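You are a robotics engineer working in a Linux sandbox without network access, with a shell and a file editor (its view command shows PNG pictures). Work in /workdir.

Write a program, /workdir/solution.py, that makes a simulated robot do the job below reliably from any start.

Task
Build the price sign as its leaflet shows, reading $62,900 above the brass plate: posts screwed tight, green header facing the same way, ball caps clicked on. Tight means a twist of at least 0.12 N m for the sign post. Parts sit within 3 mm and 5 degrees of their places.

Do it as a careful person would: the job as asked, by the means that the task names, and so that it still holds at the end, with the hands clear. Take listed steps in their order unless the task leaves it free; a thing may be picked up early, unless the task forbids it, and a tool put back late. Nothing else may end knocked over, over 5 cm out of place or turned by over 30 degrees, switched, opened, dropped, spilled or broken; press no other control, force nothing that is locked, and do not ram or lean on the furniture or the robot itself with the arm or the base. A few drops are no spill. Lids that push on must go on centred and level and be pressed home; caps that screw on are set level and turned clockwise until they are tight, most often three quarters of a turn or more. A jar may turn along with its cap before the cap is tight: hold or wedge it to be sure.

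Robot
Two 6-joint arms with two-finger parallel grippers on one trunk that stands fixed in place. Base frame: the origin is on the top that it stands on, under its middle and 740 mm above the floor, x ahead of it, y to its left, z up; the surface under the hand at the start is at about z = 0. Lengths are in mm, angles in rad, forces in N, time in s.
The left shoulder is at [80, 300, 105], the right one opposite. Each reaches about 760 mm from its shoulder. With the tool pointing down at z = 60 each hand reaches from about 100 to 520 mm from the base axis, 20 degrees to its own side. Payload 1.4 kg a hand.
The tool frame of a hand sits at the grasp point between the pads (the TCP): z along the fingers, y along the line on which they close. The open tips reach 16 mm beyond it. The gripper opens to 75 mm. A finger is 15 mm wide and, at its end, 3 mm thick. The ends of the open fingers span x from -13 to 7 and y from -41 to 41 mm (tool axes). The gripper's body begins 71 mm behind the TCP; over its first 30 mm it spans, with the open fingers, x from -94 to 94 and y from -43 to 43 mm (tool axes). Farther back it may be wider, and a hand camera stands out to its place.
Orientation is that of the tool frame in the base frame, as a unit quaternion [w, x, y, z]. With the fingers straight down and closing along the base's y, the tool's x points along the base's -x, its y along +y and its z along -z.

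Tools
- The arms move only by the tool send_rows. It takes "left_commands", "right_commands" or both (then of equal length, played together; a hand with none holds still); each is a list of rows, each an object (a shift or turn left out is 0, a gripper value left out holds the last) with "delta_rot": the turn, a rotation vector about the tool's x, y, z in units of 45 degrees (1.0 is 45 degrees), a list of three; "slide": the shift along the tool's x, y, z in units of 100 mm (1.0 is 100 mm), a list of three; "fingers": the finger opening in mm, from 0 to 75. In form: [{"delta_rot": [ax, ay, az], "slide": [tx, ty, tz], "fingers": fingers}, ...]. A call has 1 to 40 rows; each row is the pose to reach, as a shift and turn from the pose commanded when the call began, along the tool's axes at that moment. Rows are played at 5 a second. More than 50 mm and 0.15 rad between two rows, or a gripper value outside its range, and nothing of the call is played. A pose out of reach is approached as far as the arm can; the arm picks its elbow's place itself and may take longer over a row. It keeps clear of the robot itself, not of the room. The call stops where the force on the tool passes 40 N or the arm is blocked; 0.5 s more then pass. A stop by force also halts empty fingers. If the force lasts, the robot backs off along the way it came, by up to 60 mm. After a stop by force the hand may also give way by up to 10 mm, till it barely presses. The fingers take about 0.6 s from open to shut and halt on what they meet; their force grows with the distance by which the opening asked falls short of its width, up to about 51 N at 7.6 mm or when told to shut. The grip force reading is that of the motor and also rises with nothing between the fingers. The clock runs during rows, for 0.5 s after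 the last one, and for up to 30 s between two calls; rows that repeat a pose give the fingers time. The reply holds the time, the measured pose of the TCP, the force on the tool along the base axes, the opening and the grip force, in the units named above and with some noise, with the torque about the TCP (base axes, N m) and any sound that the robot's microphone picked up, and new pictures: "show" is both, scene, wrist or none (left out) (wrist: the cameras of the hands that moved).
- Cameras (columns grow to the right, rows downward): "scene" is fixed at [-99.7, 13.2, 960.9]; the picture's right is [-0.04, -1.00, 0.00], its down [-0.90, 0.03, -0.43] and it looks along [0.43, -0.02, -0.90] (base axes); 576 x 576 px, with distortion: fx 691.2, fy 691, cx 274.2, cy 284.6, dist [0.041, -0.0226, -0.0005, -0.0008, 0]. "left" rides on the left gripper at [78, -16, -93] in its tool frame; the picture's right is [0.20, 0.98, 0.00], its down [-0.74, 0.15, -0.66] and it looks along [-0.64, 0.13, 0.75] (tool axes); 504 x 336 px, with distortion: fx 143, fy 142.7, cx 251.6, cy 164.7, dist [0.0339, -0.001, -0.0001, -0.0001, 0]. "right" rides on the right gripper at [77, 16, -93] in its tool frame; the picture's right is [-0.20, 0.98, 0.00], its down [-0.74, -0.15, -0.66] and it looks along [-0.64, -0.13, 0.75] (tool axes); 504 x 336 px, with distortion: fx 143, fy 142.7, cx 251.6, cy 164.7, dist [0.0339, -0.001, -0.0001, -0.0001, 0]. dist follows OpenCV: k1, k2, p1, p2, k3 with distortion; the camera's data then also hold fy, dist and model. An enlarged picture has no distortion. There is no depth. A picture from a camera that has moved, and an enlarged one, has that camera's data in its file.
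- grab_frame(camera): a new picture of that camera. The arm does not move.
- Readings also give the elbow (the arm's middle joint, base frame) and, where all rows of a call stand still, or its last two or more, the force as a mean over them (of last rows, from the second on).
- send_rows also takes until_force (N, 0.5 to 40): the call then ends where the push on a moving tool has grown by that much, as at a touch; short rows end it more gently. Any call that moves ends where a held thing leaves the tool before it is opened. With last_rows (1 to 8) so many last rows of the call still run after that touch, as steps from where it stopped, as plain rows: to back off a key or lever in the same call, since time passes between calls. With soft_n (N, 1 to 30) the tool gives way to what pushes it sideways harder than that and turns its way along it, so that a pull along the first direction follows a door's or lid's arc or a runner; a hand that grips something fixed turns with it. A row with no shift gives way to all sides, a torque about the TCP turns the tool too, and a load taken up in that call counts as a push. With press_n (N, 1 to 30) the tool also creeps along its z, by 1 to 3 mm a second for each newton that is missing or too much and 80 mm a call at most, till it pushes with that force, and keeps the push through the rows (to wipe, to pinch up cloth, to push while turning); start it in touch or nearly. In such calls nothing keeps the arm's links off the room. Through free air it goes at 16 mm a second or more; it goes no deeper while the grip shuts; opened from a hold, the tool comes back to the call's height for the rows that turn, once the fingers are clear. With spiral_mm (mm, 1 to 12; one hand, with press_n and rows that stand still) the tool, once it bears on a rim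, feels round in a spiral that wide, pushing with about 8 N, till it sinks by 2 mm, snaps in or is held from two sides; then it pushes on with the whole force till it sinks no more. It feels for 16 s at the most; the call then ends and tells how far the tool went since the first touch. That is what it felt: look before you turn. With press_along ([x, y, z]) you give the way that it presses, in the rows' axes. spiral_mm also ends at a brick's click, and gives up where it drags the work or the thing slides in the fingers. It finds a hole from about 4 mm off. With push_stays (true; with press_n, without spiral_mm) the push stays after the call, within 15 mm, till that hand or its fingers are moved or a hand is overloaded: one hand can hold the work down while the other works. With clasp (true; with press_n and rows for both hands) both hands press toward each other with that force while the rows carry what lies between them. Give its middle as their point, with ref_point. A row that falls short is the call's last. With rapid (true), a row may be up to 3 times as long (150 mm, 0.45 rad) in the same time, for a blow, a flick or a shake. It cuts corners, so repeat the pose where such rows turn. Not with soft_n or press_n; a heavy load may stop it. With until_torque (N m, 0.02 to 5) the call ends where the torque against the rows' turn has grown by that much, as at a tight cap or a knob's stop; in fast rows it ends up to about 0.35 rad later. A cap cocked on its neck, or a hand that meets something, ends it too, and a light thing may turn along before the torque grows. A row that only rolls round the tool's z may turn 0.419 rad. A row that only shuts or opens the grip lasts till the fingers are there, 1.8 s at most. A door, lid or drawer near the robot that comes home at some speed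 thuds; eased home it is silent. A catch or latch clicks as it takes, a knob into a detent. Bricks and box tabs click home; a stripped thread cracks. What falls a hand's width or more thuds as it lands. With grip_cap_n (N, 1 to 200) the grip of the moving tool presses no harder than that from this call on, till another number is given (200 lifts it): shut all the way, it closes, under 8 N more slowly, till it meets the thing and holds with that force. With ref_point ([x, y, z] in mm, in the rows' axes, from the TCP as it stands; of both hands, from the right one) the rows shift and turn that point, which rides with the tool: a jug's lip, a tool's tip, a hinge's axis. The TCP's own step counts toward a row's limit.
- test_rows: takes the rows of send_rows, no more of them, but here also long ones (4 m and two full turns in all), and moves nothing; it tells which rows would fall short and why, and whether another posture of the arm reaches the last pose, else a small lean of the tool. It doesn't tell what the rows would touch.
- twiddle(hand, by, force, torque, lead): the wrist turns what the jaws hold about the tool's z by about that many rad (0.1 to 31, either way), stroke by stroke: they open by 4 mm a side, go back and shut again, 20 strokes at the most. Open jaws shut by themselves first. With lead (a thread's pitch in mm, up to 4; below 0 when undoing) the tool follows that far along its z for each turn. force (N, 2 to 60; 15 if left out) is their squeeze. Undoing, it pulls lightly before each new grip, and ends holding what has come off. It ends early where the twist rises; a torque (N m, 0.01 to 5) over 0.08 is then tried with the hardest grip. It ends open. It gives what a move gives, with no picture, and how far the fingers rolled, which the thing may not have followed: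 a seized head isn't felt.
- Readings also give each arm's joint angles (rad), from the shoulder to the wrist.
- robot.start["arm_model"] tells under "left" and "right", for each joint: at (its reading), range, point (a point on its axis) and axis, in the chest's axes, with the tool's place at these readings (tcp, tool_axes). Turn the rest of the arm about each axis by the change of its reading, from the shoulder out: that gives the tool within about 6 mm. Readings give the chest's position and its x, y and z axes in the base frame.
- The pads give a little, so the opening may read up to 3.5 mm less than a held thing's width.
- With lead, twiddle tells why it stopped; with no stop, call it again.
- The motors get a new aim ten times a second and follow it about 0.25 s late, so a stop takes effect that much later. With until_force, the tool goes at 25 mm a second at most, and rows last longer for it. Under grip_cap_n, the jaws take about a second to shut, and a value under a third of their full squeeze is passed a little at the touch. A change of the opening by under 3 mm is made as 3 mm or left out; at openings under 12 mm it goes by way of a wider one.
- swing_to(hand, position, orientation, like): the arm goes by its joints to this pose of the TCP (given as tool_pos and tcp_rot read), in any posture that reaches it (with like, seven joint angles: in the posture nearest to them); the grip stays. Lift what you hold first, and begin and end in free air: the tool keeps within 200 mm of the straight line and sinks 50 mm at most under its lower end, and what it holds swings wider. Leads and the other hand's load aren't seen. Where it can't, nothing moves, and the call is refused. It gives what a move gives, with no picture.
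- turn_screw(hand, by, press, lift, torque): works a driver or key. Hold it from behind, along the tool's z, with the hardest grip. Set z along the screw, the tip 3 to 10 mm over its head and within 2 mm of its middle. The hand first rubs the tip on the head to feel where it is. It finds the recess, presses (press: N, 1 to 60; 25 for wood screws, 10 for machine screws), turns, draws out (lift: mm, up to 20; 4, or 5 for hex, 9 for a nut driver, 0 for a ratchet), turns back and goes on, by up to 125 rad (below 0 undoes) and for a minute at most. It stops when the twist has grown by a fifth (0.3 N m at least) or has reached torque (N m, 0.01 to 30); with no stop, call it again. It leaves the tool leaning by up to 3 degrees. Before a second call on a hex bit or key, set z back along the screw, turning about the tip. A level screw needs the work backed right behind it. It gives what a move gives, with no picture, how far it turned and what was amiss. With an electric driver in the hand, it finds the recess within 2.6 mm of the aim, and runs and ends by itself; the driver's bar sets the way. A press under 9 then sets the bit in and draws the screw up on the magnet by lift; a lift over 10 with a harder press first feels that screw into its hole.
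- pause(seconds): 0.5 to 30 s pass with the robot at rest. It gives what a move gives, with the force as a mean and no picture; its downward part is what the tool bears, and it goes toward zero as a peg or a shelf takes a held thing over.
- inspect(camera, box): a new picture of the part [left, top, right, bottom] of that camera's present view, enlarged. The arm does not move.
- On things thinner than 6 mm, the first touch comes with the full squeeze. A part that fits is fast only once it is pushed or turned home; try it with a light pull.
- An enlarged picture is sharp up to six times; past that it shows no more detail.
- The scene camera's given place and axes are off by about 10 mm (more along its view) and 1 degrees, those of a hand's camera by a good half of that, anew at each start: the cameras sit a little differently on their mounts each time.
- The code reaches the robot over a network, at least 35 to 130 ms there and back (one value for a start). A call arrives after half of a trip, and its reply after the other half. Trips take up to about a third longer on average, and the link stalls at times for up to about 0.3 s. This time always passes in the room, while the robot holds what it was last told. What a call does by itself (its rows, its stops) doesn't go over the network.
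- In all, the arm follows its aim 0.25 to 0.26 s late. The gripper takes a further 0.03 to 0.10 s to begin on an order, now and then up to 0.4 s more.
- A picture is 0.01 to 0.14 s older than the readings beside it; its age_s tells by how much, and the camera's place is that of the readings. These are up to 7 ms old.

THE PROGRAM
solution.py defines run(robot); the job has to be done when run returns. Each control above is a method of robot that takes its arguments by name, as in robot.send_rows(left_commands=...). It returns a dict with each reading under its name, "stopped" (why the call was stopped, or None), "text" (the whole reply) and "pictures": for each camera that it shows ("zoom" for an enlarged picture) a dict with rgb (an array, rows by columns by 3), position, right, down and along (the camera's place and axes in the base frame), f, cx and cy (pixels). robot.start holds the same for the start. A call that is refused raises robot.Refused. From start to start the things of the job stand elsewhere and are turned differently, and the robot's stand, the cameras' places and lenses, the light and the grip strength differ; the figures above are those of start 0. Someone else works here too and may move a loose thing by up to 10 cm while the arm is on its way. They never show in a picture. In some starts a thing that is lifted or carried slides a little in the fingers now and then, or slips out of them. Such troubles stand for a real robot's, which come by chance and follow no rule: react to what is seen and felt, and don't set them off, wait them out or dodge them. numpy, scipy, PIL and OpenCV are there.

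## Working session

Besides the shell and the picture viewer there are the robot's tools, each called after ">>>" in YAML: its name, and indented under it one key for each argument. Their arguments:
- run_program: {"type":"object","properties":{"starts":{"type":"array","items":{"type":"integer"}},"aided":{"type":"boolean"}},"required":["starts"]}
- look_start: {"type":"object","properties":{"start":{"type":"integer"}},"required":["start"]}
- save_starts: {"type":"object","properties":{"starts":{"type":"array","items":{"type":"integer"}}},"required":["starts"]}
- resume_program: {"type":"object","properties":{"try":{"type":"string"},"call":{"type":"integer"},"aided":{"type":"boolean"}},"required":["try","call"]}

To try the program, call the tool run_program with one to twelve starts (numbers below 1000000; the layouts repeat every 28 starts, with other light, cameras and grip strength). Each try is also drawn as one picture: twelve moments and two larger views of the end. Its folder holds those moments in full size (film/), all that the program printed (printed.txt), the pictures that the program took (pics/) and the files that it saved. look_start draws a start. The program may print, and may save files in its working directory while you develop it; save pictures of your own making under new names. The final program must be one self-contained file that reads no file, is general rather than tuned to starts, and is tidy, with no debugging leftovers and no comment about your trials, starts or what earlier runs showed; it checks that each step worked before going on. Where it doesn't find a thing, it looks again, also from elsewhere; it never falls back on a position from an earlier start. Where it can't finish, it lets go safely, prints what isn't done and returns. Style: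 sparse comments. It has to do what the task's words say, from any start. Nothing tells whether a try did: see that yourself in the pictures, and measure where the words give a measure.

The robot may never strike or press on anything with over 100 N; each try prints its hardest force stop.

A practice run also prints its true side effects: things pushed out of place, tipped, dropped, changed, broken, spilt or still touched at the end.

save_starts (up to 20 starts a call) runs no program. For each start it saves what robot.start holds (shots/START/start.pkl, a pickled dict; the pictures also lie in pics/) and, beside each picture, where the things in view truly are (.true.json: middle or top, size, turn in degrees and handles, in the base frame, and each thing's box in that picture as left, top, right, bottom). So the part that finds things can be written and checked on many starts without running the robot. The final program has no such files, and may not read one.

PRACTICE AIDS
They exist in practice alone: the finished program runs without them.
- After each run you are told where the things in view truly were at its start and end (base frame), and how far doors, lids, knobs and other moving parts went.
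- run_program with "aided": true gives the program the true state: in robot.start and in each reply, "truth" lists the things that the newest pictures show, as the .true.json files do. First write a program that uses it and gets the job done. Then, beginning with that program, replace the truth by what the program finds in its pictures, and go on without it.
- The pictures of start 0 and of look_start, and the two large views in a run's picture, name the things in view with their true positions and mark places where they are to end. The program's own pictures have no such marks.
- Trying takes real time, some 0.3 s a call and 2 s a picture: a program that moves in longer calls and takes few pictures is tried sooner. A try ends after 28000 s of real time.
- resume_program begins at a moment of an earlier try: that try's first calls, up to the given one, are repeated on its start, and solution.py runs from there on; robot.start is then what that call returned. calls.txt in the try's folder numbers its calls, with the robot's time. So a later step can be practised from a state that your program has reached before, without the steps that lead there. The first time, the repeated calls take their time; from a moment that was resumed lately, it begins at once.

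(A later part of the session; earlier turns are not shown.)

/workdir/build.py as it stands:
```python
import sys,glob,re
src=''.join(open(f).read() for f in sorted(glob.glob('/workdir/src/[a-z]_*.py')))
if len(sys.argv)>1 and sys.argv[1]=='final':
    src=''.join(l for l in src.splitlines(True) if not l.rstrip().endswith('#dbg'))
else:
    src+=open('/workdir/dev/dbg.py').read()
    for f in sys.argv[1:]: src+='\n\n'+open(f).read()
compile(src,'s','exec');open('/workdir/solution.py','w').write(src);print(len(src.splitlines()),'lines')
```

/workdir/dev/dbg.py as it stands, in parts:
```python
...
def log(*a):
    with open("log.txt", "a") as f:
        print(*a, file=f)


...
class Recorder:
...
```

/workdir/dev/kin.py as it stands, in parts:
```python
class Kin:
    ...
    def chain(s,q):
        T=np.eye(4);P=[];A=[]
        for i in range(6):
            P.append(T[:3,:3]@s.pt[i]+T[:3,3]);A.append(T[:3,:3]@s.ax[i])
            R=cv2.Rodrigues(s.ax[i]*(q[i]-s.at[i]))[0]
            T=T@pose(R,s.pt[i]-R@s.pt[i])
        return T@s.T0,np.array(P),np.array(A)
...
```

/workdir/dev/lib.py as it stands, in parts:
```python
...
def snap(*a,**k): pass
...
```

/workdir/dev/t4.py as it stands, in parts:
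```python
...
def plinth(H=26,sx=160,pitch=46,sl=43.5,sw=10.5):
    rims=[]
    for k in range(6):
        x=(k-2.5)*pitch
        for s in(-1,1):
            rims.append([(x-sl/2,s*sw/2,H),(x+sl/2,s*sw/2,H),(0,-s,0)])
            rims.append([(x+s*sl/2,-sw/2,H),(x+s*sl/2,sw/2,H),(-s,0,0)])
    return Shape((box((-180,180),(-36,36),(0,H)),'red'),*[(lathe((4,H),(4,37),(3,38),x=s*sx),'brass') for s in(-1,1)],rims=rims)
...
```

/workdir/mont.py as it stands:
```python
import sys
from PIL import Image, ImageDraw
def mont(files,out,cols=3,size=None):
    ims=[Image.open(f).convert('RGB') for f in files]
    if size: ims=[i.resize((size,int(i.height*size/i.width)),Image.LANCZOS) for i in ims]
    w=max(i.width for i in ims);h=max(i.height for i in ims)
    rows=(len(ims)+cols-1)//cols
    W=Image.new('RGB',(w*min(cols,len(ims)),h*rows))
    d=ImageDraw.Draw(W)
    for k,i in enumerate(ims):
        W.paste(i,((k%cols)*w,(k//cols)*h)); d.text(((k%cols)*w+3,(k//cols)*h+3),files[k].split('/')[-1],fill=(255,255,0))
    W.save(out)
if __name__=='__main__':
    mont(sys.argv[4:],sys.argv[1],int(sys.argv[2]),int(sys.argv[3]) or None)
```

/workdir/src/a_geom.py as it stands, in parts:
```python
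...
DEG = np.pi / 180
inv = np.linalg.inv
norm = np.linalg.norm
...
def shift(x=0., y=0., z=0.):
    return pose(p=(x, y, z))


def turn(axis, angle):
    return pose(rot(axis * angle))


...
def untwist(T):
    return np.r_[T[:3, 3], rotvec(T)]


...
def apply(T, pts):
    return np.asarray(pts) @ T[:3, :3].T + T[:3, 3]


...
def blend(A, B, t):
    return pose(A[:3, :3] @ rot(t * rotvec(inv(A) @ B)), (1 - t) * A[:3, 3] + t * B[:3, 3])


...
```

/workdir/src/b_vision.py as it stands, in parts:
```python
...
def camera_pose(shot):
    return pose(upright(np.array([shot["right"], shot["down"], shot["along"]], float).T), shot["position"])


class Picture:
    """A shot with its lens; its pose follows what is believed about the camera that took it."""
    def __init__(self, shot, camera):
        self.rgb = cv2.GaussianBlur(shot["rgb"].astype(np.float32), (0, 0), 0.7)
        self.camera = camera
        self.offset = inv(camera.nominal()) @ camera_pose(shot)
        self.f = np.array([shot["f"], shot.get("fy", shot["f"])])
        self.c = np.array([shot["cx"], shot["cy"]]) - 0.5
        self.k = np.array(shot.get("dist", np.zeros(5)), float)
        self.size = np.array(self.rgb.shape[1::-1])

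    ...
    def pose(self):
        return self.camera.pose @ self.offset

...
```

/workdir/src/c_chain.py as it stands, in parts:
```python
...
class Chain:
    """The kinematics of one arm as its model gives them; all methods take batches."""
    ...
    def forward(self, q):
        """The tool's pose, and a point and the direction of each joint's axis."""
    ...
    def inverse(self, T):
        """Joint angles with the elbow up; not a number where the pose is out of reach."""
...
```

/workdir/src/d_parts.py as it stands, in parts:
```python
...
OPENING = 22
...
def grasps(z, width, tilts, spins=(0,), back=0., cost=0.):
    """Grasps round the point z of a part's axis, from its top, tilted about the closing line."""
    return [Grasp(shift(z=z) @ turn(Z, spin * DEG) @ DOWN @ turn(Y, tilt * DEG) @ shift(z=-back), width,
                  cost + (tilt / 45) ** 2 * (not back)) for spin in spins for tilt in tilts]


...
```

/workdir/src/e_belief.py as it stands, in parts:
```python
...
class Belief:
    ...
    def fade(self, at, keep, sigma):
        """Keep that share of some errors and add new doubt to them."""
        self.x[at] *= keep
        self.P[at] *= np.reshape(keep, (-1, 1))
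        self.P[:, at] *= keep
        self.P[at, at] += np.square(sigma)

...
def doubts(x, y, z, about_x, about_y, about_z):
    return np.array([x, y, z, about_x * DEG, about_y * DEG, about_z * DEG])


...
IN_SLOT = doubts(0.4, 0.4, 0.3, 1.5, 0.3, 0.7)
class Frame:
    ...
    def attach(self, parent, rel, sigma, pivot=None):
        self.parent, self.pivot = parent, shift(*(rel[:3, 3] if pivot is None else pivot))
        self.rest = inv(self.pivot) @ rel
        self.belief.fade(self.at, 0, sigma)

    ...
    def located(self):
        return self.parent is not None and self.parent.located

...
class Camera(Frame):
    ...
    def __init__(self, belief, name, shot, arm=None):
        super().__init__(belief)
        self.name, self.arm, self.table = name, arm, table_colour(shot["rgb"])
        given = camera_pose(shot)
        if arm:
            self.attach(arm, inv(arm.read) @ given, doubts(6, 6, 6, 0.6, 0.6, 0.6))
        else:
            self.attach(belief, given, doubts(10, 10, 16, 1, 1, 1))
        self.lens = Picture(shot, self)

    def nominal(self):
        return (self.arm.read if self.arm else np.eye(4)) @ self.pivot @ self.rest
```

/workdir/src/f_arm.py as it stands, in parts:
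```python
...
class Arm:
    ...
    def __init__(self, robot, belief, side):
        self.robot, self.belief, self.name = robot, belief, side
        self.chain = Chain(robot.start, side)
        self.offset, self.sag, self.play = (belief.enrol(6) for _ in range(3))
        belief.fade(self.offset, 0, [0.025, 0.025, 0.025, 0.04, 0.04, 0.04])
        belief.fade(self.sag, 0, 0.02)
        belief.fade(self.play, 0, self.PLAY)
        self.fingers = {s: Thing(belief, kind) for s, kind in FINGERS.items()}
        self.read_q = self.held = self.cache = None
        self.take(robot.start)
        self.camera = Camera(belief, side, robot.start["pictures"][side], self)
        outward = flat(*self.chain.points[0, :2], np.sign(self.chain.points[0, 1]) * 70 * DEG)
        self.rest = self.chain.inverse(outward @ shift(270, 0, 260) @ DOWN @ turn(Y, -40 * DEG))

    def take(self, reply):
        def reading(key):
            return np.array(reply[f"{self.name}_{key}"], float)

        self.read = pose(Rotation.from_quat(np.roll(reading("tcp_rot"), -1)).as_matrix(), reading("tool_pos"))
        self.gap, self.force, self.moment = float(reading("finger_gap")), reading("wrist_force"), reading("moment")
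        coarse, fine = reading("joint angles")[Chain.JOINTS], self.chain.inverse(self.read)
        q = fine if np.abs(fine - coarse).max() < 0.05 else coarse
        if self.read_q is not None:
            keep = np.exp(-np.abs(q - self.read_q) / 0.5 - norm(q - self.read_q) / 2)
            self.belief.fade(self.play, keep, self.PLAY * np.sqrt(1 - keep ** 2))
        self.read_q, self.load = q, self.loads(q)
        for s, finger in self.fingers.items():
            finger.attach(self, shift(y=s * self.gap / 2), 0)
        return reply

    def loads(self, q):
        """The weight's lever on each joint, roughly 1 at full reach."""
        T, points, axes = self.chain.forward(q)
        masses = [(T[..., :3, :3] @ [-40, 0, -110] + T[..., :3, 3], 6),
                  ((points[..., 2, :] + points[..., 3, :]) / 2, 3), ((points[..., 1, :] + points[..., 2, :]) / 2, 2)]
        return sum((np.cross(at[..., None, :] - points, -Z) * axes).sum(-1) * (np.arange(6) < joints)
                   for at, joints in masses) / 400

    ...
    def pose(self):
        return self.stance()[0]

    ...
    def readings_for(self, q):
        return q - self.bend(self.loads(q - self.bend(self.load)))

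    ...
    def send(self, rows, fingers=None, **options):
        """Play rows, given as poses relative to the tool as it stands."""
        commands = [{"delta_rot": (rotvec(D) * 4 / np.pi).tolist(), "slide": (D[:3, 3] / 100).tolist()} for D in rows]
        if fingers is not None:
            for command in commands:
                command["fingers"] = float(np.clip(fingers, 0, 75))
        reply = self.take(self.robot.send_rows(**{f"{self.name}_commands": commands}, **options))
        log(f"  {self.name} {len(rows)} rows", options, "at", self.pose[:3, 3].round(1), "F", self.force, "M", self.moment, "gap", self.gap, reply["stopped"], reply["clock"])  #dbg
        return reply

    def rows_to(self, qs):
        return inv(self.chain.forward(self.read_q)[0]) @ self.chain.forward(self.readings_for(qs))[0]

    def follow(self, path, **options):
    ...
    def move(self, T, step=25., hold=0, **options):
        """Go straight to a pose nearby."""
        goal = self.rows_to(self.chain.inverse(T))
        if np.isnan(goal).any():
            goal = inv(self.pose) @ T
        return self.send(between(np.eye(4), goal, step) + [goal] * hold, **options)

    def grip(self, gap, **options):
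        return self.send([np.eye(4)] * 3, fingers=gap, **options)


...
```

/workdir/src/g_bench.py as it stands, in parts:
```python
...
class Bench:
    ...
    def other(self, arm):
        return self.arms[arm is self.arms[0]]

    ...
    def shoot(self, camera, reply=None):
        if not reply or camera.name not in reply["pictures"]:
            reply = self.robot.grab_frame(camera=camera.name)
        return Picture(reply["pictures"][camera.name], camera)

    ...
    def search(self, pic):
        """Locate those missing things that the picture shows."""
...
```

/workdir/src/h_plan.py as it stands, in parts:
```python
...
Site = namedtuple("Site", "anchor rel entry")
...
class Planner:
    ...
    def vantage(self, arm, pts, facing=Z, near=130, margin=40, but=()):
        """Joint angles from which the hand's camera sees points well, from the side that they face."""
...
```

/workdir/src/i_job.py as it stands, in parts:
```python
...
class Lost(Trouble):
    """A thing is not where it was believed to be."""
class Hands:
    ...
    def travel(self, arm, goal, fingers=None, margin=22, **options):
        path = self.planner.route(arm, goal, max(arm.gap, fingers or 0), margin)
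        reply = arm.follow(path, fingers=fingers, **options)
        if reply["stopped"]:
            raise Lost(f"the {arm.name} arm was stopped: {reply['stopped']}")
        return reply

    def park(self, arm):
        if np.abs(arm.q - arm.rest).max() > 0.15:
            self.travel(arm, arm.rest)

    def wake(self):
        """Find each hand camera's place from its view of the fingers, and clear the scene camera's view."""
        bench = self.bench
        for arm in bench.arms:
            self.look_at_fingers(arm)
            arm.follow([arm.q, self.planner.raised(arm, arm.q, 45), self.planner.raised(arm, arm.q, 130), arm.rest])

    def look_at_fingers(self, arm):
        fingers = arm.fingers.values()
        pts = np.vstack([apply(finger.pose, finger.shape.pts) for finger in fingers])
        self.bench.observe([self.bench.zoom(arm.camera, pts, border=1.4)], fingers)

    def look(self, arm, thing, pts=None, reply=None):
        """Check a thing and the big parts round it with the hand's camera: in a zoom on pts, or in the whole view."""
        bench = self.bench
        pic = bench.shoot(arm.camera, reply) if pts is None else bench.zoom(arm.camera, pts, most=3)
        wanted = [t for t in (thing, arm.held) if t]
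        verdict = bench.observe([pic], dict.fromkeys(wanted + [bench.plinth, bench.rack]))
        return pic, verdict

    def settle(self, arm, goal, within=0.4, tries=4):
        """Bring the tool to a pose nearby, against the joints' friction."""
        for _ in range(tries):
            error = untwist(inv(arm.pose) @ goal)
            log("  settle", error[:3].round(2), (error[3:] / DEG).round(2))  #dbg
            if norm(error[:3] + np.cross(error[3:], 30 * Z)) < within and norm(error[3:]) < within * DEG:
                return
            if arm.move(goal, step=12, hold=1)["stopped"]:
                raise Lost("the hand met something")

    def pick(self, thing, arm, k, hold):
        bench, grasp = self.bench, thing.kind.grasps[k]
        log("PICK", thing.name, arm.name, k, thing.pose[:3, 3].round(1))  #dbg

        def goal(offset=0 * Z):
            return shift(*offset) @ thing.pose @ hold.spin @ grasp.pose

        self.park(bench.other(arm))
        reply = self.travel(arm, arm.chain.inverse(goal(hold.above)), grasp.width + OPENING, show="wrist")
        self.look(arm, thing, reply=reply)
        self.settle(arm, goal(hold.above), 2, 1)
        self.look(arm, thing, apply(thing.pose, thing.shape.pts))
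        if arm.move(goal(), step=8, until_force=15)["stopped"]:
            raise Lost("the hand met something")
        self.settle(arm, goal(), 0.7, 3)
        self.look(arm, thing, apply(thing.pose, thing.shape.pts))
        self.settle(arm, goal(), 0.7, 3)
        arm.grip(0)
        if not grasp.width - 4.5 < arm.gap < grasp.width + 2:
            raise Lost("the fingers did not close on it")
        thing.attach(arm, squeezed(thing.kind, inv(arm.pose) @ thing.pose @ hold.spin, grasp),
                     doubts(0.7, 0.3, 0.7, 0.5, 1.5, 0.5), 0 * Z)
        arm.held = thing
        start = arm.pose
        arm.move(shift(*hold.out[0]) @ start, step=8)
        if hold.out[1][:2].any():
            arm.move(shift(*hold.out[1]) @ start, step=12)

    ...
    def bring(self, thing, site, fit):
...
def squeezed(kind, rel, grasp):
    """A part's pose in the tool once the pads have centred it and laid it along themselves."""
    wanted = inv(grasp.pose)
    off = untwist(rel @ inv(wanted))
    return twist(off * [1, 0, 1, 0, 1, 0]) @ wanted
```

```bash
cd /workdir && python3 - <<'E'
import re
def sub(f,a,b):
    s=open(f).read(); assert s.count(a)==1,(f,a,s.count(a)); open(f,'w').write(s.replace(a,b))
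f='src/b_vision.py'
sub(f,'''        self.offset = inv(camera.nominal()) @ camera_pose(shot)
''','''        if camera.arm:
            camera.arm.stand(camera_pose(shot) @ inv(camera.mount))
''')
sub(f,'''        return self.camera.pose @ self.offset''','''        return self.camera.pose''')
f='src/e_belief.py'
sub(f,'''        given = camera_pose(shot)
        if arm:
            self.attach(arm, inv(arm.read) @ given, doubts(6, 6, 6, 0.6, 0.6, 0.6))
        else:
            self.attach(belief, given, doubts(10, 10, 16, 1, 1, 1))
        self.lens = Picture(shot, self)

    def nominal(self):
        return (self.arm.read if self.arm else np.eye(4)) @ self.pivot @ self.rest
''','''        self.mount = inv(arm.read) @ camera_pose(shot) if arm else camera_pose(shot)
        self.attach(arm or belief, self.mount, doubts(6, 6, 6, 0.6, 0.6, 0.6) if arm else doubts(10, 10, 16, 1, 1, 1))
        self.lens = Picture(shot, self)
''')
f='src/f_arm.py'
sub(f,'''        self.read_q = self.held = self.cache = None
''','''        self.read_q = self.held = self.cache = self.aim = None
''')
sub(f,'''        self.read = pose(Rotation.from_quat(np.roll(reading("tcp_rot"), -1)).as_matrix(), reading("tool_pos"))
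        self.gap, self.force, self.moment = float(reading("finger_gap")), reading("wrist_force"), reading("moment")
        coarse, fine = reading("joint angles")[Chain.JOINTS], self.chain.inverse(self.read)
        q = fine if np.abs(fine - coarse).max() < 0.05 else coarse
        if self.read_q is not None:
            keep = np.exp(-np.abs(q - self.read_q) / 0.5 - norm(q - self.read_q) / 2)
            self.belief.fade(self.play, keep, self.PLAY * np.sqrt(1 - keep ** 2))
        self.read_q, self.load = q, self.loads(q)
        for s, finger in self.fingers.items():
            finger.attach(self, shift(y=s * self.gap / 2), 0)
        return reply
''','''        self.gap, self.force, self.moment = float(reading("finger_gap")), reading("wrist_force"), reading("moment")
        self.angles = reading("joint angles")[Chain.JOINTS]
        self.stand(pose(Rotation.from_quat(np.roll(reading("tcp_rot"), -1)).as_matrix(), reading("tool_pos")))
        self.aim = self.read
        for s, finger in self.fingers.items():
            finger.attach(self, shift(y=s * self.gap / 2), 0)
        return reply

    def stand(self, read):
        q = self.chain.inverse(read)
        q = q if np.abs(q - self.angles).max() < 0.08 else self.angles
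        if self.read_q is not None:
            keep = np.exp(-np.abs(q - self.read_q) / 0.5 - norm(q - self.read_q) / 2)
            self.belief.fade(self.play, keep, self.PLAY * np.sqrt(1 - keep ** 2))
        self.read, self.read_q, self.load = read, q, self.loads(q)
''')
sub(f,'''        """Play rows, given as poses relative to the tool as it stands."""
''','''        """Play rows, given as poses relative to the aim: where the tool tends to come to rest under its command."""
''')
sub(f,'''        reply = self.take(self.robot.send_rows(**{f"{self.name}_commands": commands}, **options))
''','''        aim = self.aim @ rows[-1]
        reply = self.take(self.robot.send_rows(**{f"{self.name}_commands": commands}, **options))
        if not reply["stopped"] and "press_n" not in options:
            self.aim = blend(aim, self.read, min(1, 0.35 + norm(untwist(rows[-1]) * np.repeat([1, 200], 3)) / 60))
''')
sub(f,'''        return inv(self.chain.forward(self.read_q)[0]) @ self.chain.forward(self.readings_for(qs))[0]
''','''        model = self.chain.forward(self.read_q)[0]
        return inv(self.aim) @ self.read @ inv(model) @ self.chain.forward(self.readings_for(qs))[0]
''')
E
cat > dev/q3.py <<'E'
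class Probe(Hands):
    def goto(self, arm, T, step=12):
        if arm.move(T, step=step, hold=1)["stopped"]:
            raise Lost("the hand met something")
        e = untwist(inv(T) @ arm.pose)
        log("  err", (arm.pose - T)[:3, 3].round(2), (e[3:] / DEG).round(2))

    def pick(self, thing, arm, k, hold):
        bench, grasp = self.bench, thing.kind.grasps[k]
        log("PICK", thing.name, arm.name, k, thing.pose[:3, 3].round(1))

        def goal(offset=0 * Z):
            return shift(*offset) @ thing.pose @ hold.spin @ grasp.pose

        self.park(bench.other(arm))
        reply = self.travel(arm, arm.chain.inverse(goal(hold.above)), grasp.width + OPENING, show="wrist")
        self.look(arm, thing, reply=reply)
        self.goto(arm, goal(hold.above))
        self.look(arm, thing, apply(thing.pose, thing.shape.pts))
        if arm.move(goal(), step=8, until_force=15)["stopped"]:
            raise Lost("the hand met something")
        self.look(arm, thing, apply(thing.pose, thing.shape.pts))
        self.goto(arm, goal())
        arm.grip(0)
        if not grasp.width - 4.5 < arm.gap < grasp.width + 2:
            raise Lost("the fingers did not close on it")
        thing.attach(arm, squeezed(thing.kind, inv(arm.pose) @ thing.pose @ hold.spin, grasp),
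                     doubts(0.7, 0.3, 0.7, 0.5, 1.5, 0.5), 0 * Z)
        arm.held = thing
        start = arm.pose
        arm.move(shift(*hold.out[0]) @ start, step=8)
        if hold.out[1][:2].any():
            arm.move(shift(*hold.out[1]) @ start, step=12)
        self.look(arm, thing, apply(thing.pose, thing.shape.pts))

    def put(self, arm, site, hold, fit):
        bench, thing = self.bench, arm.held
        log("PUT", thing.name, arm.name, (site.anchor.pose @ site.rel)[:3, 3].round(1))

        def goal(offset=0 * Z):
            return shift(*offset) @ site.anchor.pose @ site.rel @ hold.spin @ inv(thing.rel)

        def mouth():
            return np.r_[apply(thing.pose, thing.shape.pts), apply(site.anchor.pose @ site.rel, thing.shape.pts)]

        reply = self.travel(arm, arm.chain.inverse(goal(hold.out[1])), show="wrist")
        self.look(arm, None, reply=reply)
        self.goto(arm, goal(hold.out[1]))
        if hold.out[1][:2].any():
            self.goto(arm, goal(hold.out[0]))
        self.look(arm, None, mouth())
        for h in (8, 4):
            self.goto(arm, goal((site.entry + h) * Z))
            self.look(arm, None, mouth())
        width = arm.gap
        fit(arm, goal, site)
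        self.look(arm, None, mouth())
        log("  rel", untwist(inv(site.anchor.pose @ site.rel) @ thing.pose).round(2))
        thing.attach(site.anchor, site.rel @ hold.spin, IN_SLOT)
        arm.held = None
        arm.grip(width + OPENING)
        arm.move(shift(*hold.above) @ arm.pose, step=12)
        self.look(arm, thing, apply(thing.pose, thing.shape.pts))

    def left(self, arm, goal):
        d = (arm.pose - goal())[:3, 3]
        log("  left", d.round(2))
        return d[2]

    def lower(self, arm, goal, site, force=10, slack=4):
        arm.move(goal(-1.5 * Z), step=2.5, until_force=6)
        if self.left(arm, goal) > slack:
            arm.send([np.eye(4)] * 5, press_n=force, spiral_mm=4, press_along=(arm.pose[:3, :3].T @ -Z).tolist())
            self.left(arm, goal)

    def screw(self, arm, goal, site):
        self.lower(arm, goal, site, slack=9)
        self.look(arm, None, apply(arm.held.pose, arm.held.shape.pts))
        for _ in range(3):
            r = arm.take(arm.robot.twiddle(hand=arm.name, by=12, force=20, torque=0.2, lead=1.25))
            log({k: v for k, v in r.items() if not k.startswith(("left", "right", "chest", "text"))})
            self.left(arm, goal)
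            if r["stopped"] or "tight" in r["text"]: break

    def click(self, arm, goal, site):
        self.lower(arm, goal, site, force=25, slack=1)


def run(robot):
    robot = Recorder(robot)
    H = Probe(robot); b = H.bench; P = H.planner
    try:
        H.wake()
        pic = b.shoot(b.scene); b.search(pic); snap([pic], b.located(), b)
        print([t.name for t in b.things if not t.located])
        for t in (b.plinth, b.rack, b.header):
            if t.pose[1, 0] > 0: t.rest = t.rest @ turn(Z, np.pi)
        for arm, sg in zip(b.arms, (-1, 1)):
            for t, pts, facing in ((b.rack, [(sg * x, -5, z) for x in (0, 215) for z in (15, 70)], -b.rack.pose[:3, 1]),
                           (b.plinth, [(sg * x, -36, z) for x in (-50, 180) for z in (2, 26)], -b.plinth.pose[:3, 1])):
                pts = apply(t.pose, pts)
                q = P.vantage(arm, pts, facing, but=[t] + b.tiles)
                log("VIEW", q)
                if q is None: continue
                r = H.travel(arm, q, 55, margin=40, show="wrist")
                H.look(arm, b.header, reply=r); H.look(arm, None, pts); H.look_at_fingers(arm)
            H.park(arm)
        posts = sorted(b.posts, key=lambda t: -t.pose[1, 3]); caps = sorted(b.caps, key=lambda t: -t.pose[1, 3])
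        for t, s in zip(posts, (-1, 1)):
            H.bring(t, Site(b.plinth, shift(s * 162, 0, 26), 12), H.screw)
        H.bring(b.header, Site(b.plinth, shift(0, 0, 95), 24), H.lower)
        for t, s in zip(caps, (-1, 1)):
            H.bring(t, Site(b.plinth, shift(s * 162, 0, 107), 12), H.click)
        for arm in b.arms: H.park(arm)
    except Exception:
        traceback.print_exc()
E
python3 build.py dev/q3.py
```

```text
1498 lines
```

>>> run_program:
  starts: [7]

```text
start 7: the program ran to its end; ended at 409 s after 109 calls; force stops 0; side effects: none; picture: runs/011_start7/film.png
truly, at the start (base frame, mm): sign plinth middle [233.0, -5.0, 19.0], turned -86.0 degrees; zero tile middle [342.0, 165.0, 38.0], turned -88.0 degrees; nine tile middle [344.0, 113.0, 38.0], turned -88.0 degrees; dollar tile middle [348.0, 9.0, 38.0], turned -88.0 degrees; two tile middle [349.0, -43.0, 38.0], turned -88.0 degrees; zero tile middle [351.0, -95.0, 38.0], turned -88.0 degrees; six tile middle [355.0, -198.0, 38.0], turned -88.0 degrees; sign header middle [428.0, -29.0, 40.0], turned -90.0 degrees; sign post middle [260.0, 276.0, 47.0], turned -59.0 degrees; sign post middle [419.0, -241.0, 47.0], turned -101.0 degrees; ball cap middle [101.0, 75.0, 12.0], turned -91.0 degrees; ball cap middle [407.0, -299.0, 12.0], turned 150.0 degrees; three tile middle [353.0, -147.0, 38.0], turned -88.0 degrees; light bulb middle [420.0, 462.0, 38.0], turned -90.0 degrees; light bulb middle [420.0, 510.0, 38.0], turned -90.0 degrees; bulb block middle [420.0, 510.0, 9.0], turned -90.0 degrees
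truly, at the end (base frame, mm): sign plinth middle [240.0, -5.0, 19.0], turned -88.0 degrees; zero tile middle [342.0, 165.0, 38.0], turned -88.0 degrees; nine tile middle [344.0, 113.0, 38.0], turned -88.0 degrees; dollar tile middle [348.0, 9.0, 38.0], turned -88.0 degrees; two tile middle [349.0, -43.0, 38.0], turned -88.0 degrees; zero tile middle [351.0, -95.0, 38.0], turned -88.0 degrees; six tile middle [355.0, -198.0, 38.0], turned -88.0 degrees; sign header middle [228.0, -8.0, 147.0], turned -85.0 degrees; sign post middle [234.0, 157.0, 73.0], turned -95.0 degrees; sign post middle [246.0, -167.0, 73.0], turned -132.0 degrees; ball cap middle [68.0, -38.0, 12.0], turned 46.0 degrees; ball cap middle [408.0, -296.0, 12.0], turned 81.0 degrees; five tile middle [346.0, 61.0, 38.0], turned -88.0 degrees; tile rack middle [349.0, -17.0, 8.0], turned -88.0 degrees; three tile middle [353.0, -147.0, 38.0], turned -88.0 degrees; reflector middle [285.0, 485.0, 20.0], turned -90.0 degrees
[]
Traceback (most recent call last):
  File "solution.py", line 1495, in run
    H.bring(t, Site(b.plinth, shift(s * 162, 0, 107), 12), H.click)
    ~~~~~~~^^^^^^^^^^^^^^^^^^^^^^^^^^^^^^^^^^^^^^^^^^^^^^^^^^^^^^^^
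  File "solution.py", line 1324, in bring
    self.pick(thing, arm, k, holds[arm, k])
    ~~~~~~~~~^^^^^^^^^^^^^^^^^^^^^^^^^^^^^^
  File "solution.py", line 1408, in pick
    raise Lost("the fingers did not close on it")
<run_path>.Lost: the fingers did not close on it
```

View /workdir/runs/011_start7/film.png

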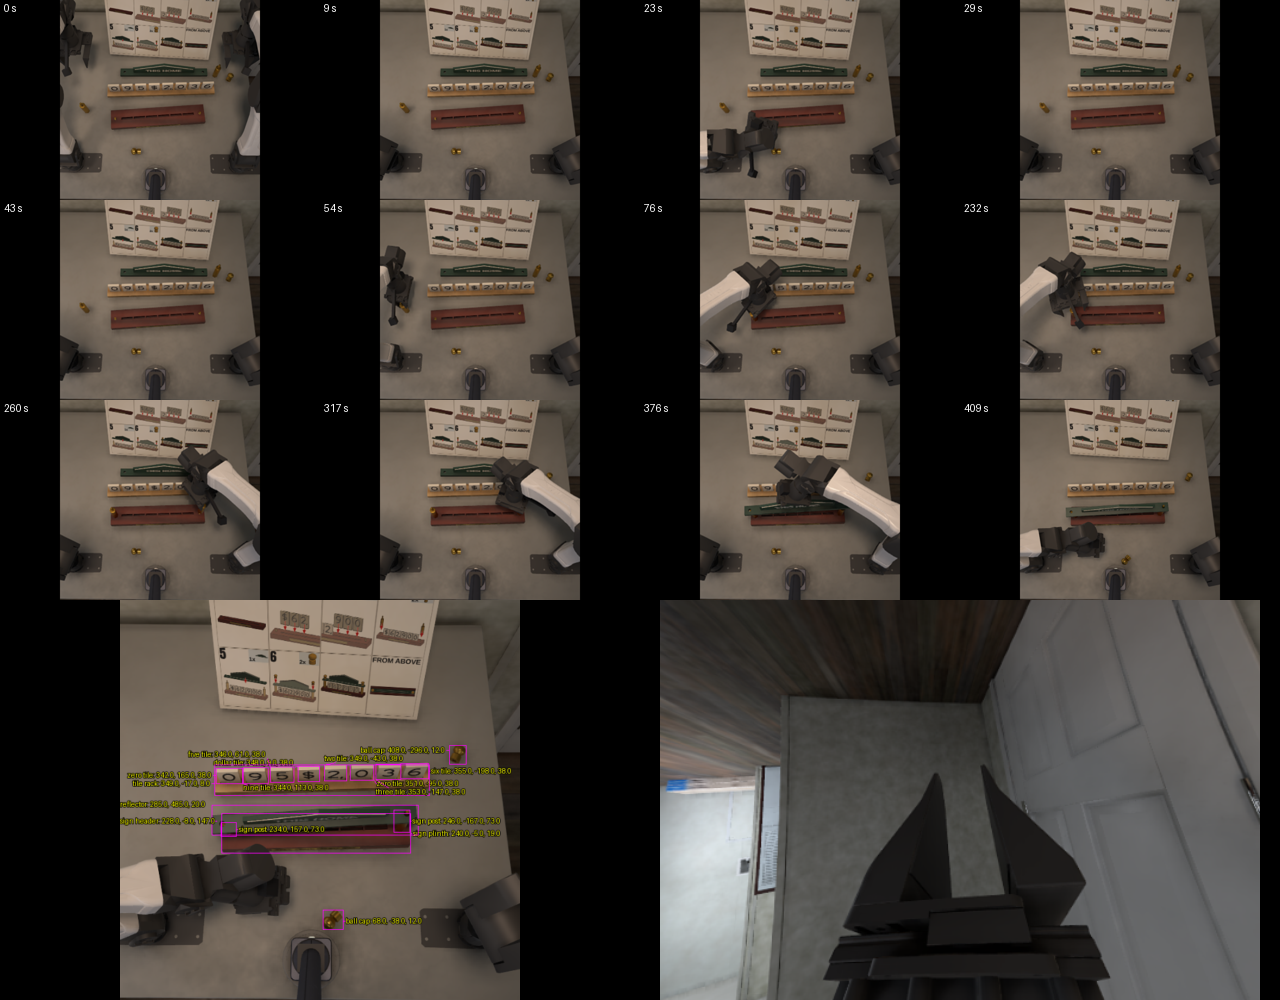

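```bash
cd /workdir && sed -n '/^PICK/,$p' runs/011_start7/log.txt | grep -v "joints allow a turn about the tool's z of: \[[-0-9., ]*\]$" | grep -v "snap\|route" | sed 's/right joints allow.*\]//; s/left joints allow[^]]*\]//' | cut -c1-330 | awk '/^PUT post/{p=1} p' | head -75
```

```text
PUT post left [216.6 156.1  26. ]
  left 12 rows {'show': 'wrist'} at [215.9 155.6 119.7] F [-0.3 -0.3  0.5] M [-0.01  0.03  0.01] gap 19.7 None 58.3
  saw {'post': 0.81, 'plinth': 0.84, 'rack': 0.89}
  left 2 rows {} at [216.6 156.7 118. ] F [ 1.6 -1.7  0.1] M [ 0.04 -0.01  0.01] gap 19.7 None 59.5
  err [ 0.19  0.7  -1.01] [ 0.06  0.32 -0.32]
  saw {'post': 0.58, 'plinth': 0.87, 'rack': 0.87}
  left 2 rows {} at [215.5 157.4 110.8] F [ 1.1 -1.2 -0.8] M [0.02 0.03 0.04] gap 19.7 None 60.8
  err [-0.82  1.18 -0.16] [-0.16 -0.07 -0.01]
  saw {'post': 0.6, 'plinth': 0.85, 'rack': 0.87}
  left 2 rows {} at [216.7 156.5 107.7] F [ 0.9 -0.9  0. ] M [0.01 0.04 0.01] gap 19.7 None 62.1
  err [0.33 0.33 0.81] [-0.19 -0.29 -0.04]
  saw {'post': 0.63, 'plinth': 0.84, 'rack': 0.92}
   #43 send_rows  stopped in row 4 (left hand): the force on the tool changed by as much as was asked; the commanded pose now lies on the row's line, as far along as the tool got
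  left 8 rows {'until_force': 6} at [216.8 156.8 104. ] F [-0.3 -0.2 -0.1] M [-0.01  0.01  0.05] gap 19.7 stopped in row 4 (left hand): the force on the tool changed by as much as was asked; the commanded pose now lies on the row's line, as far along as the tool got 63.8
  left [ 0.38  0.63 13.15]
   #44 send_rows  the left tool went since the first touch: [-1.1, -0.6, -8.2] stopped in row 5 (left hand): it sank and bears again, or is held from two sides; the commanded pose is now the measured one
  left 5 rows {'press_n': 10, 'spiral_mm': 4, 'press_along': [0.0028371172852683702, -0.002682017091244221, 0.9999923787458741]} at [215.5 155.5  95.9] F [ 2.8 -0.4  3.3] M [-0.19  0.28  0.02] gap 19.7 stopped in row 5 (left hand): it sank and bears again, or is held from two sides; the commanded pose is now the measured one 76.
  left [-0.93 -0.64  5.07]
  saw {'post': 0.67, 'plinth': 0.84, 'rack': 0.87}
   #46 twiddle fingers rolled: 11.345 strokes: 5
{'stopped': None, 'clock': 138.0, 'fingers rolled': 11.345, 'strokes': 5, 'pictures': {}}
  left [13.09 -2.41  1.94]
   #47 twiddle fingers rolled: 7.575 strokes: 6 stopped: the twist at the wrist rose to the torque asked for
{'stopped': 'the twist at the wrist rose to the torque asked for', 'clock': 231.7, 'fingers rolled': 7.575, 'strokes': 6, 'pictures': {}}
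  left [12.08  0.39 -6.54]
  saw {'post': 0.48, 'plinth': 0.11, 'rack': 0.89}
  saw {'post': 0.48, 'rack': 0.92}
  rel [ 0.67 11.58 -5.83 -0.    0.02  1.8 ]
  left 3 rows {} at [229.2 157.   84.8] F [ 1.6 -0.7 -0.1] M [-0.02 -0.03 -0.01] gap 41.9 None 233.5
  left 5 rows {} at [229.2 157.1 138.5] F [-1.2  0.5 -0.9] M [-0.03 -0.03 -0.01] gap 41.9 None 235.1
  saw {'post': 0.11, 'plinth': 0.05, 'rack': 0.88}
  saw {'post': 0.1, 'rack': 0.86}
  saw {'rack': 0.88}
PICK post right 0 [ 407.9 -245.1    0. ]
  left 19 rows {} at [152.  551.8 259.4] F [-1.   0.8  2.5] M [-0.05 -0.01 -0.08] gap 41.9 None 240.0
  right 13 rows {} at [ 341.  -446.1  227.9] F [-3.   1.4 -3.7] M [ 0.   -0.04 -0.02] gap 41.9 None 243.3
  right 13 rows {'show': 'wrist'} at [ 404.1 -245.7  120.2] F [-3.5  0.4 -1.6] M [-0.04  0.01 -0.04] gap 41.9 None 246.5
  saw {'post': 0.95, 'plinth': 0.29, 'rack': 0.67}
  saw {'post': 0.92, 'rack': 0.68}
  right 2 rows {} at [ 408.  -244.8  120.9] F [-1.6 -0.1  0.1] M [ 0.   -0.01  0.  ] gap 41.9 None 247.8
  err [ 0.51  0.87 -0.07] [ 0.26 -0.   -0.43]
  saw {'post': 0.56, 'rack': 0.36}
  saw {'post': 0.55}
  right 7 rows {'until_force': 15} at [ 406.5 -245.2   66.4] F [0.2 0.6 1.7] M [-0.01  0.06  0.  ] gap 41.9 None 250.8
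  saw {'post': 0.61, 'rack': 0.98}
  right 2 rows {} at [ 406.6 -246.1   63.6] F [2.9 1.2 1. ] M [0.   0.01 0.09] gap 41.9 None 252.0
  err [-0.38 -0.1  -2.4 ] [-0.01 -0.03 -0.03]
  right 3 rows {} at [ 407.6 -246.4   64.7] F [-0.3  0.6 -1. ] M [0.   0.01 0.02] gap 19.8 None 253.8
  right 2 rows {} at [ 408.4 -246.5   78.6] F [-0.4  0.2 -1.5] M [-0.01 -0.02  0.01] gap 19.8 None 254.9
  saw {'post': 0.69, 'rack': 1.0}
PUT post right [ 234.7 -167.3   26. ]
  right 15 rows {'show': 'wrist'} at [ 233.2 -167.5  118.5] F [ 1.8  1.2 -0.1] M [0.02 0.03 0.  ] gap 19.8 None 258.7
  saw {'post': 0.89, 'plinth': 0.18, 'rack': 0.88}
  saw {'post': 0.89, 'rack': 0.89}
  right 2 rows {} at [ 235.  -167.2  117.6] F [-0.9 -1.  -1. ] M [-0.01 -0.04  0.01] gap 19.8 None 260.0
  err [ 0.51  0.33 -0.64] [0.07 0.16 0.36]
  saw {'post': 0.73, 'plinth': 0.23, 'rack': 0.9}
  saw {'post': 0.73, 'rack': 0.93}
  right 2 rows {} at [ 234.4 -168.   110.7] F [0.7 1.3 0.1] M [-0.02  0.   -0.01] gap 19.8 None 261.4
  err [-0.23 -0.39  0.55] [0.01 0.31 0.45]
  saw {'post': 0.82, 'plinth': 0.22, 'rack': 0.93}
  saw {'post': 0.82, 'rack': 0.91}
  right 2 rows {} at [ 235.2 -166.7  106.7] F [-0.3  0.3  0.5] M [-0.05 -0.03 -0.04] gap 19.8 None 262.8
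  err [0.4  0.92 0.65] [0.09 0.2  0.14]
  saw {'post': 0.83, 'plinth': 0.26, 'rack': 0.72}
  saw {'post': 0.84, 'rack': 0.71}
   #70 send_rows  stopped in row 7 (right hand): the force on the tool changed by as much as was asked; the commanded pose now lies on the row's line, as far along as the tool got
  right 8 rows {'until_force': 6} at [ 235.2 -168.3   95.8] F [0.6 0.3 0.6] M [-0.05  0.2  -0.04] gap 19.8 stopped in row 7 (right hand): the force on the tool changed by as much as was asked; the commanded pose now lies on the row's line, as far along as the tool got 265.3
  left [ 0.28 -0.66  5.75]
  saw {'post': 0.74, 'plinth': 0.21, 'rack': 0.89}
  saw {'post': 0.74, 'rack': 0.88}
   #72 twiddle fingers rolled: 12.008 strokes: 6
{'stopped': None, 'clock': 317.5, 'fingers rolled': 12.008, 'strokes': 6, 'pictures': {}}
  left [1.69 0.91 2.89]
   #73 twiddle fingers rolled: 6.789 strokes: 5 stopped: the twist at the wrist rose to the torque asked for
```

```bash
cd /workdir && cat > lg.sh <<'E'
#!/bin/bash
# lg.sh run from-pattern nlines
f=$(ls -d /workdir/runs/$1*|head -1)/log.txt
sed -E "s/(right|left) joints allow[^]]*\]//g; s/; the commanded pose (now lies|is now)[^0-9]*//; s/stopped in row ([0-9]+) \((left|right) hand\): /STOP\1 /; s/the force on the tool changed by as much as was asked/force/; s/'press_along': \[[^]]*\]//" $f | grep -vE "^   #[0-9]+ send_rows *$|  route|  snap" | awk -v pat="$2" -v k=${4:-1} '$0~pat{c++} c>=k' | head -${3:-60} | cut -c1-220
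E
chmod +x lg.sh; ./lg.sh 011 "#73" 85
```

```text
   #73 twiddle fingers rolled: 6.789 strokes: 5 stopped: the twist at the wrist rose to the torque asked for
{'stopped': 'the twist at the wrist rose to the torque asked for', 'clock': 356.8, 'fingers rolled': 6.789, 'strokes': 5, 'pictures': {}}
  left [1.77 1.52 0.18]
  saw {'post': 0.5, 'plinth': 0.18, 'rack': 0.9}
  saw {'post': 0.5, 'rack': 0.88}
  rel [-1.48  1.87  0.2   0.02 -0.01  2.47]
  right 3 rows {} at [ 236.5 -166.    90.1] F [0.6 0.3 0.8] M [ 0.02 -0.02 -0.03] gap 42.2 None 358.4
  right 5 rows {} at [ 236.4 -166.4  145.2] F [-1.5 -1.9 -2.2] M [ 0.06 -0.02 -0.03] gap 42.2 None 360.0
  saw {'post': 0.6, 'plinth': 0.17, 'rack': 0.85}
  saw {'post': 0.57, 'rack': 0.86}
PICK header right 10 [420.3 -32.9   0. ]
  right 11 rows {'show': 'wrist'} at [419.6 -32.7 106.4] F [4.2 3.  1. ] M [-0.02  0.01 -0.01] gap 30.2 None 363.3
  saw {'header': 0.8, 'plinth': 0.09, 'rack': 0.77}
  saw {'header': 0.81, 'rack': 0.62}
  right 2 rows {} at [419.8 -32.7 107.8] F [2.5 2.4 1.1] M [-0.05  0.01 -0.03] gap 30.2 None 364.6
  err [-0.44  0.22 -0.16] [ 0.1  -0.01 -0.29]
  saw {'header': 0.9, 'rack': 0.08}
  saw {'header': 0.9}
  right 7 rows {'until_force': 15} at [421.3 -32.6  60.4] F [ 0.2 -1.1  0.4] M [-0.02 -0.02 -0.03] gap 30.2 None 367.4
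  saw {'header': 0.68, 'rack': 0.02}
  saw {'header': 0.68}
  right 2 rows {} at [420.8 -32.2  57.7] F [-2.5 -0.8 -0.3] M [-0.01 -0.05  0.03] gap 30.2 None 368.7
  err [ 0.67  0.82 -0.29] [ 0.07 -0.09 -0.14]
  right 3 rows {} at [420.4 -32.   57.6] F [-0.3  0.8  1.8] M [-0.05 -0.04 -0.06] gap 7.5 None 370.1
  right 2 rows {} at [418.8 -32.8  69.6] F [ 1.   0.6 -1.8] M [-0.01 -0.05 -0.01] gap 7.5 None 371.3
  saw {'header': 0.96, 'rack': 0.07}
  saw {'header': 0.96}
PUT header right [225.4  -5.7  95. ]
  right 14 rows {'show': 'wrist'} at [222.8  -5.3 194.3] F [2.6 2.7 1.5] M [-0.04  0.01  0.  ] gap 7.5 None 375.1
  saw {'header': 0.93, 'plinth': 0.0, 'rack': 0.98}
  saw {'header': 0.93, 'rack': 0.98}
  right 2 rows {} at [225.6  -6.  193.1] F [-0.8  0.8 -1.1] M [ 0.01  0.02 -0.02] gap 7.5 None 376.3
  err [ 0.18 -1.08  0.41] [-0.2   0.21  0.18]
  saw {'header': 0.87, 'plinth': 0.0, 'rack': 0.94}
  saw {'header': 0.87, 'rack': 0.94}
  right 2 rows {} at [226.1  -5.  183.1] F [1.1 1.5 1.2] M [-0.09  0.01  0.02] gap 7.5 None 377.7
  err [ 0.67 -0.05 -1.56] [-0.09  0.11  0.07]
  saw {'header': 0.86, 'plinth': 0.0, 'rack': 0.96}
  saw {'header': 0.86, 'rack': 0.96}
  right 2 rows {} at [225.9  -5.2 179.2] F [ 1.6  1.4 -0.7] M [-0.05  0.01  0.  ] gap 7.5 None 379.0
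  err [ 0.41 -0.22 -1.45] [-0.07  0.21 -0.01]
  saw {'header': 0.83, 'plinth': 0.0, 'rack': 0.96}
  saw {'header': 0.83, 'rack': 0.96}
   #94 send_rows  STOP4 force
  right 12 rows {'until_force': 6} at [224.8  -6.6 175.7] F [-0.7 -1.2 -2.7] M [ 0.04 -0.01  0.04] gap 7.5 STOP4 force380.8
  left [-0.62 -1.55 23.03]
   #95 send_rows  the right tool went since the first touch: [0.1, -3.5, -8.1] STOP5 it sank and bears again, or is held from two sides
  right 5 rows {'press_n': 10, 'spiral_mm': 4, } at [223.9  -9.9 165.7] F [1.2 2.5 5.5] M [-0.45  0.02  0.05] gap 7.5 STOP5 it sank and bears again, or is held from two sides384.1
  left [-1.61 -4.83 13.  ]
  saw {'header': 0.61, 'plinth': 0.0, 'rack': 0.96}
  saw {'header': 0.61, 'rack': 0.96}
  rel [ 3.86 -0.76 13.31  0.01  0.03  0.01]
  right 3 rows {} at [224.5  -9.4 166.6] F [ 0.  -0.2  1.6] M [-0.05  0.    0.03] gap 29.4 None 385.9
  right 5 rows {} at [224.1  -9.1 214.6] F [-0.8 -2.5 -3.5] M [0.05 0.03 0.01] gap 29.4 None 387.5
  saw {'header': 0.31, 'plinth': 0.0, 'rack': 0.95}
  saw {'header': 0.31, 'rack': 0.95}
  saw {'rack': 0.93}
PICK cap left 2 [94.2 58.7 10.4]
  right 15 rows {} at [ 354.7 -337.1  266.8] F [ 1.5 -0.2  1.5] M [0.02 0.04 0.04] gap 29.4 None 391.6
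  right 15 rows {} at [ 153.  -549.9  259.7] F [0.8 0.2 1.6] M [ 0.09 -0.01 -0.02] gap 29.4 None 395.3
  left 17 rows {} at [284.2 222.2 219.4] F [ 0.4 -2.3  1.6] M [0.01 0.08 0.01] gap 47.0 None 399.5
  left 16 rows {'show': 'wrist'} at [97.2 90.6 51.4] F [-0.7 -0.8  0.4] M [ 0.03 -0.04  0.  ] gap 47.0 None 403.4
  saw {'cap': 0.25, 'plinth': 0.48}
  saw {'plinth': 0.49}
  left 2 rows {} at [94.9 87.9 52.6] F [ 0.3  1.4 -2.2] M [ 0.02 -0.01 -0.06] gap 47.0 None 404.6
  err [ 0.13  0.97 -0.6 ] [0.31 0.04 0.35]
  saw {'cap': 0.04, 'plinth': 0.57}
  saw {'plinth': 0.57}
   #106 send_rows left hand out of reach, approached as far as the arm can: row 4 (row 4: the arm would meet the robot's body; short by 10.0 mm and 0.0 rad) 
  left 5 rows {'until_force': 15} at [94.8 85.4 36.1] F [0.4 0.3 1.3] M [-0.01  0.05 -0.01] gap 47.0 None 406.5
  saw {'cap': 0.1, 'plinth': 0.37}
  saw {'plinth': 0.37}
   #108 send_rows left hand out of reach, approached as far as the arm can: row 1 (row 1: the arm would meet the robot's body; short by 8.0 mm and 0.0 rad) 
  left 3 rows {} at [94.8 85.4 36. ] F [-0.1  1.1  1.5] M [0.03 0.04 0.02] gap 47.0 None 407.6
  err [ 0.   -1.53 17.76] [ 0.25 -0.09  0.5 ]
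  left 3 rows {} at [95.7 80.7 38. ] F [-0.1 -0.1  2.2] M [-0.08  0.01  0.01] gap 0.0 None 409.1
```

```bash
cd /workdir && ls runs/011_start7/*.jpg | tail -1; ls runs/011_start7/film; python3 mont.py v/a.png 3 504 $(ls runs/011_start7/s*.jpg | tail -9); grep -n "twiddle" runs/011_start7/calls.txt | cut -c1-300
```

```text
runs/011_start7/s056.jpg
00_0s.png
01_9s.png
02_23s.png
03_29s.png
04_43s.png
05_54s.png
06_76s.png
07_232s.png
08_260s.png
09_317s.png
10_376s.png
11_409s.png
46:46 138.0 s twiddle
47:47 231.7 s twiddle
72:72 317.5 s twiddle
73:73 356.8 s twiddle
```

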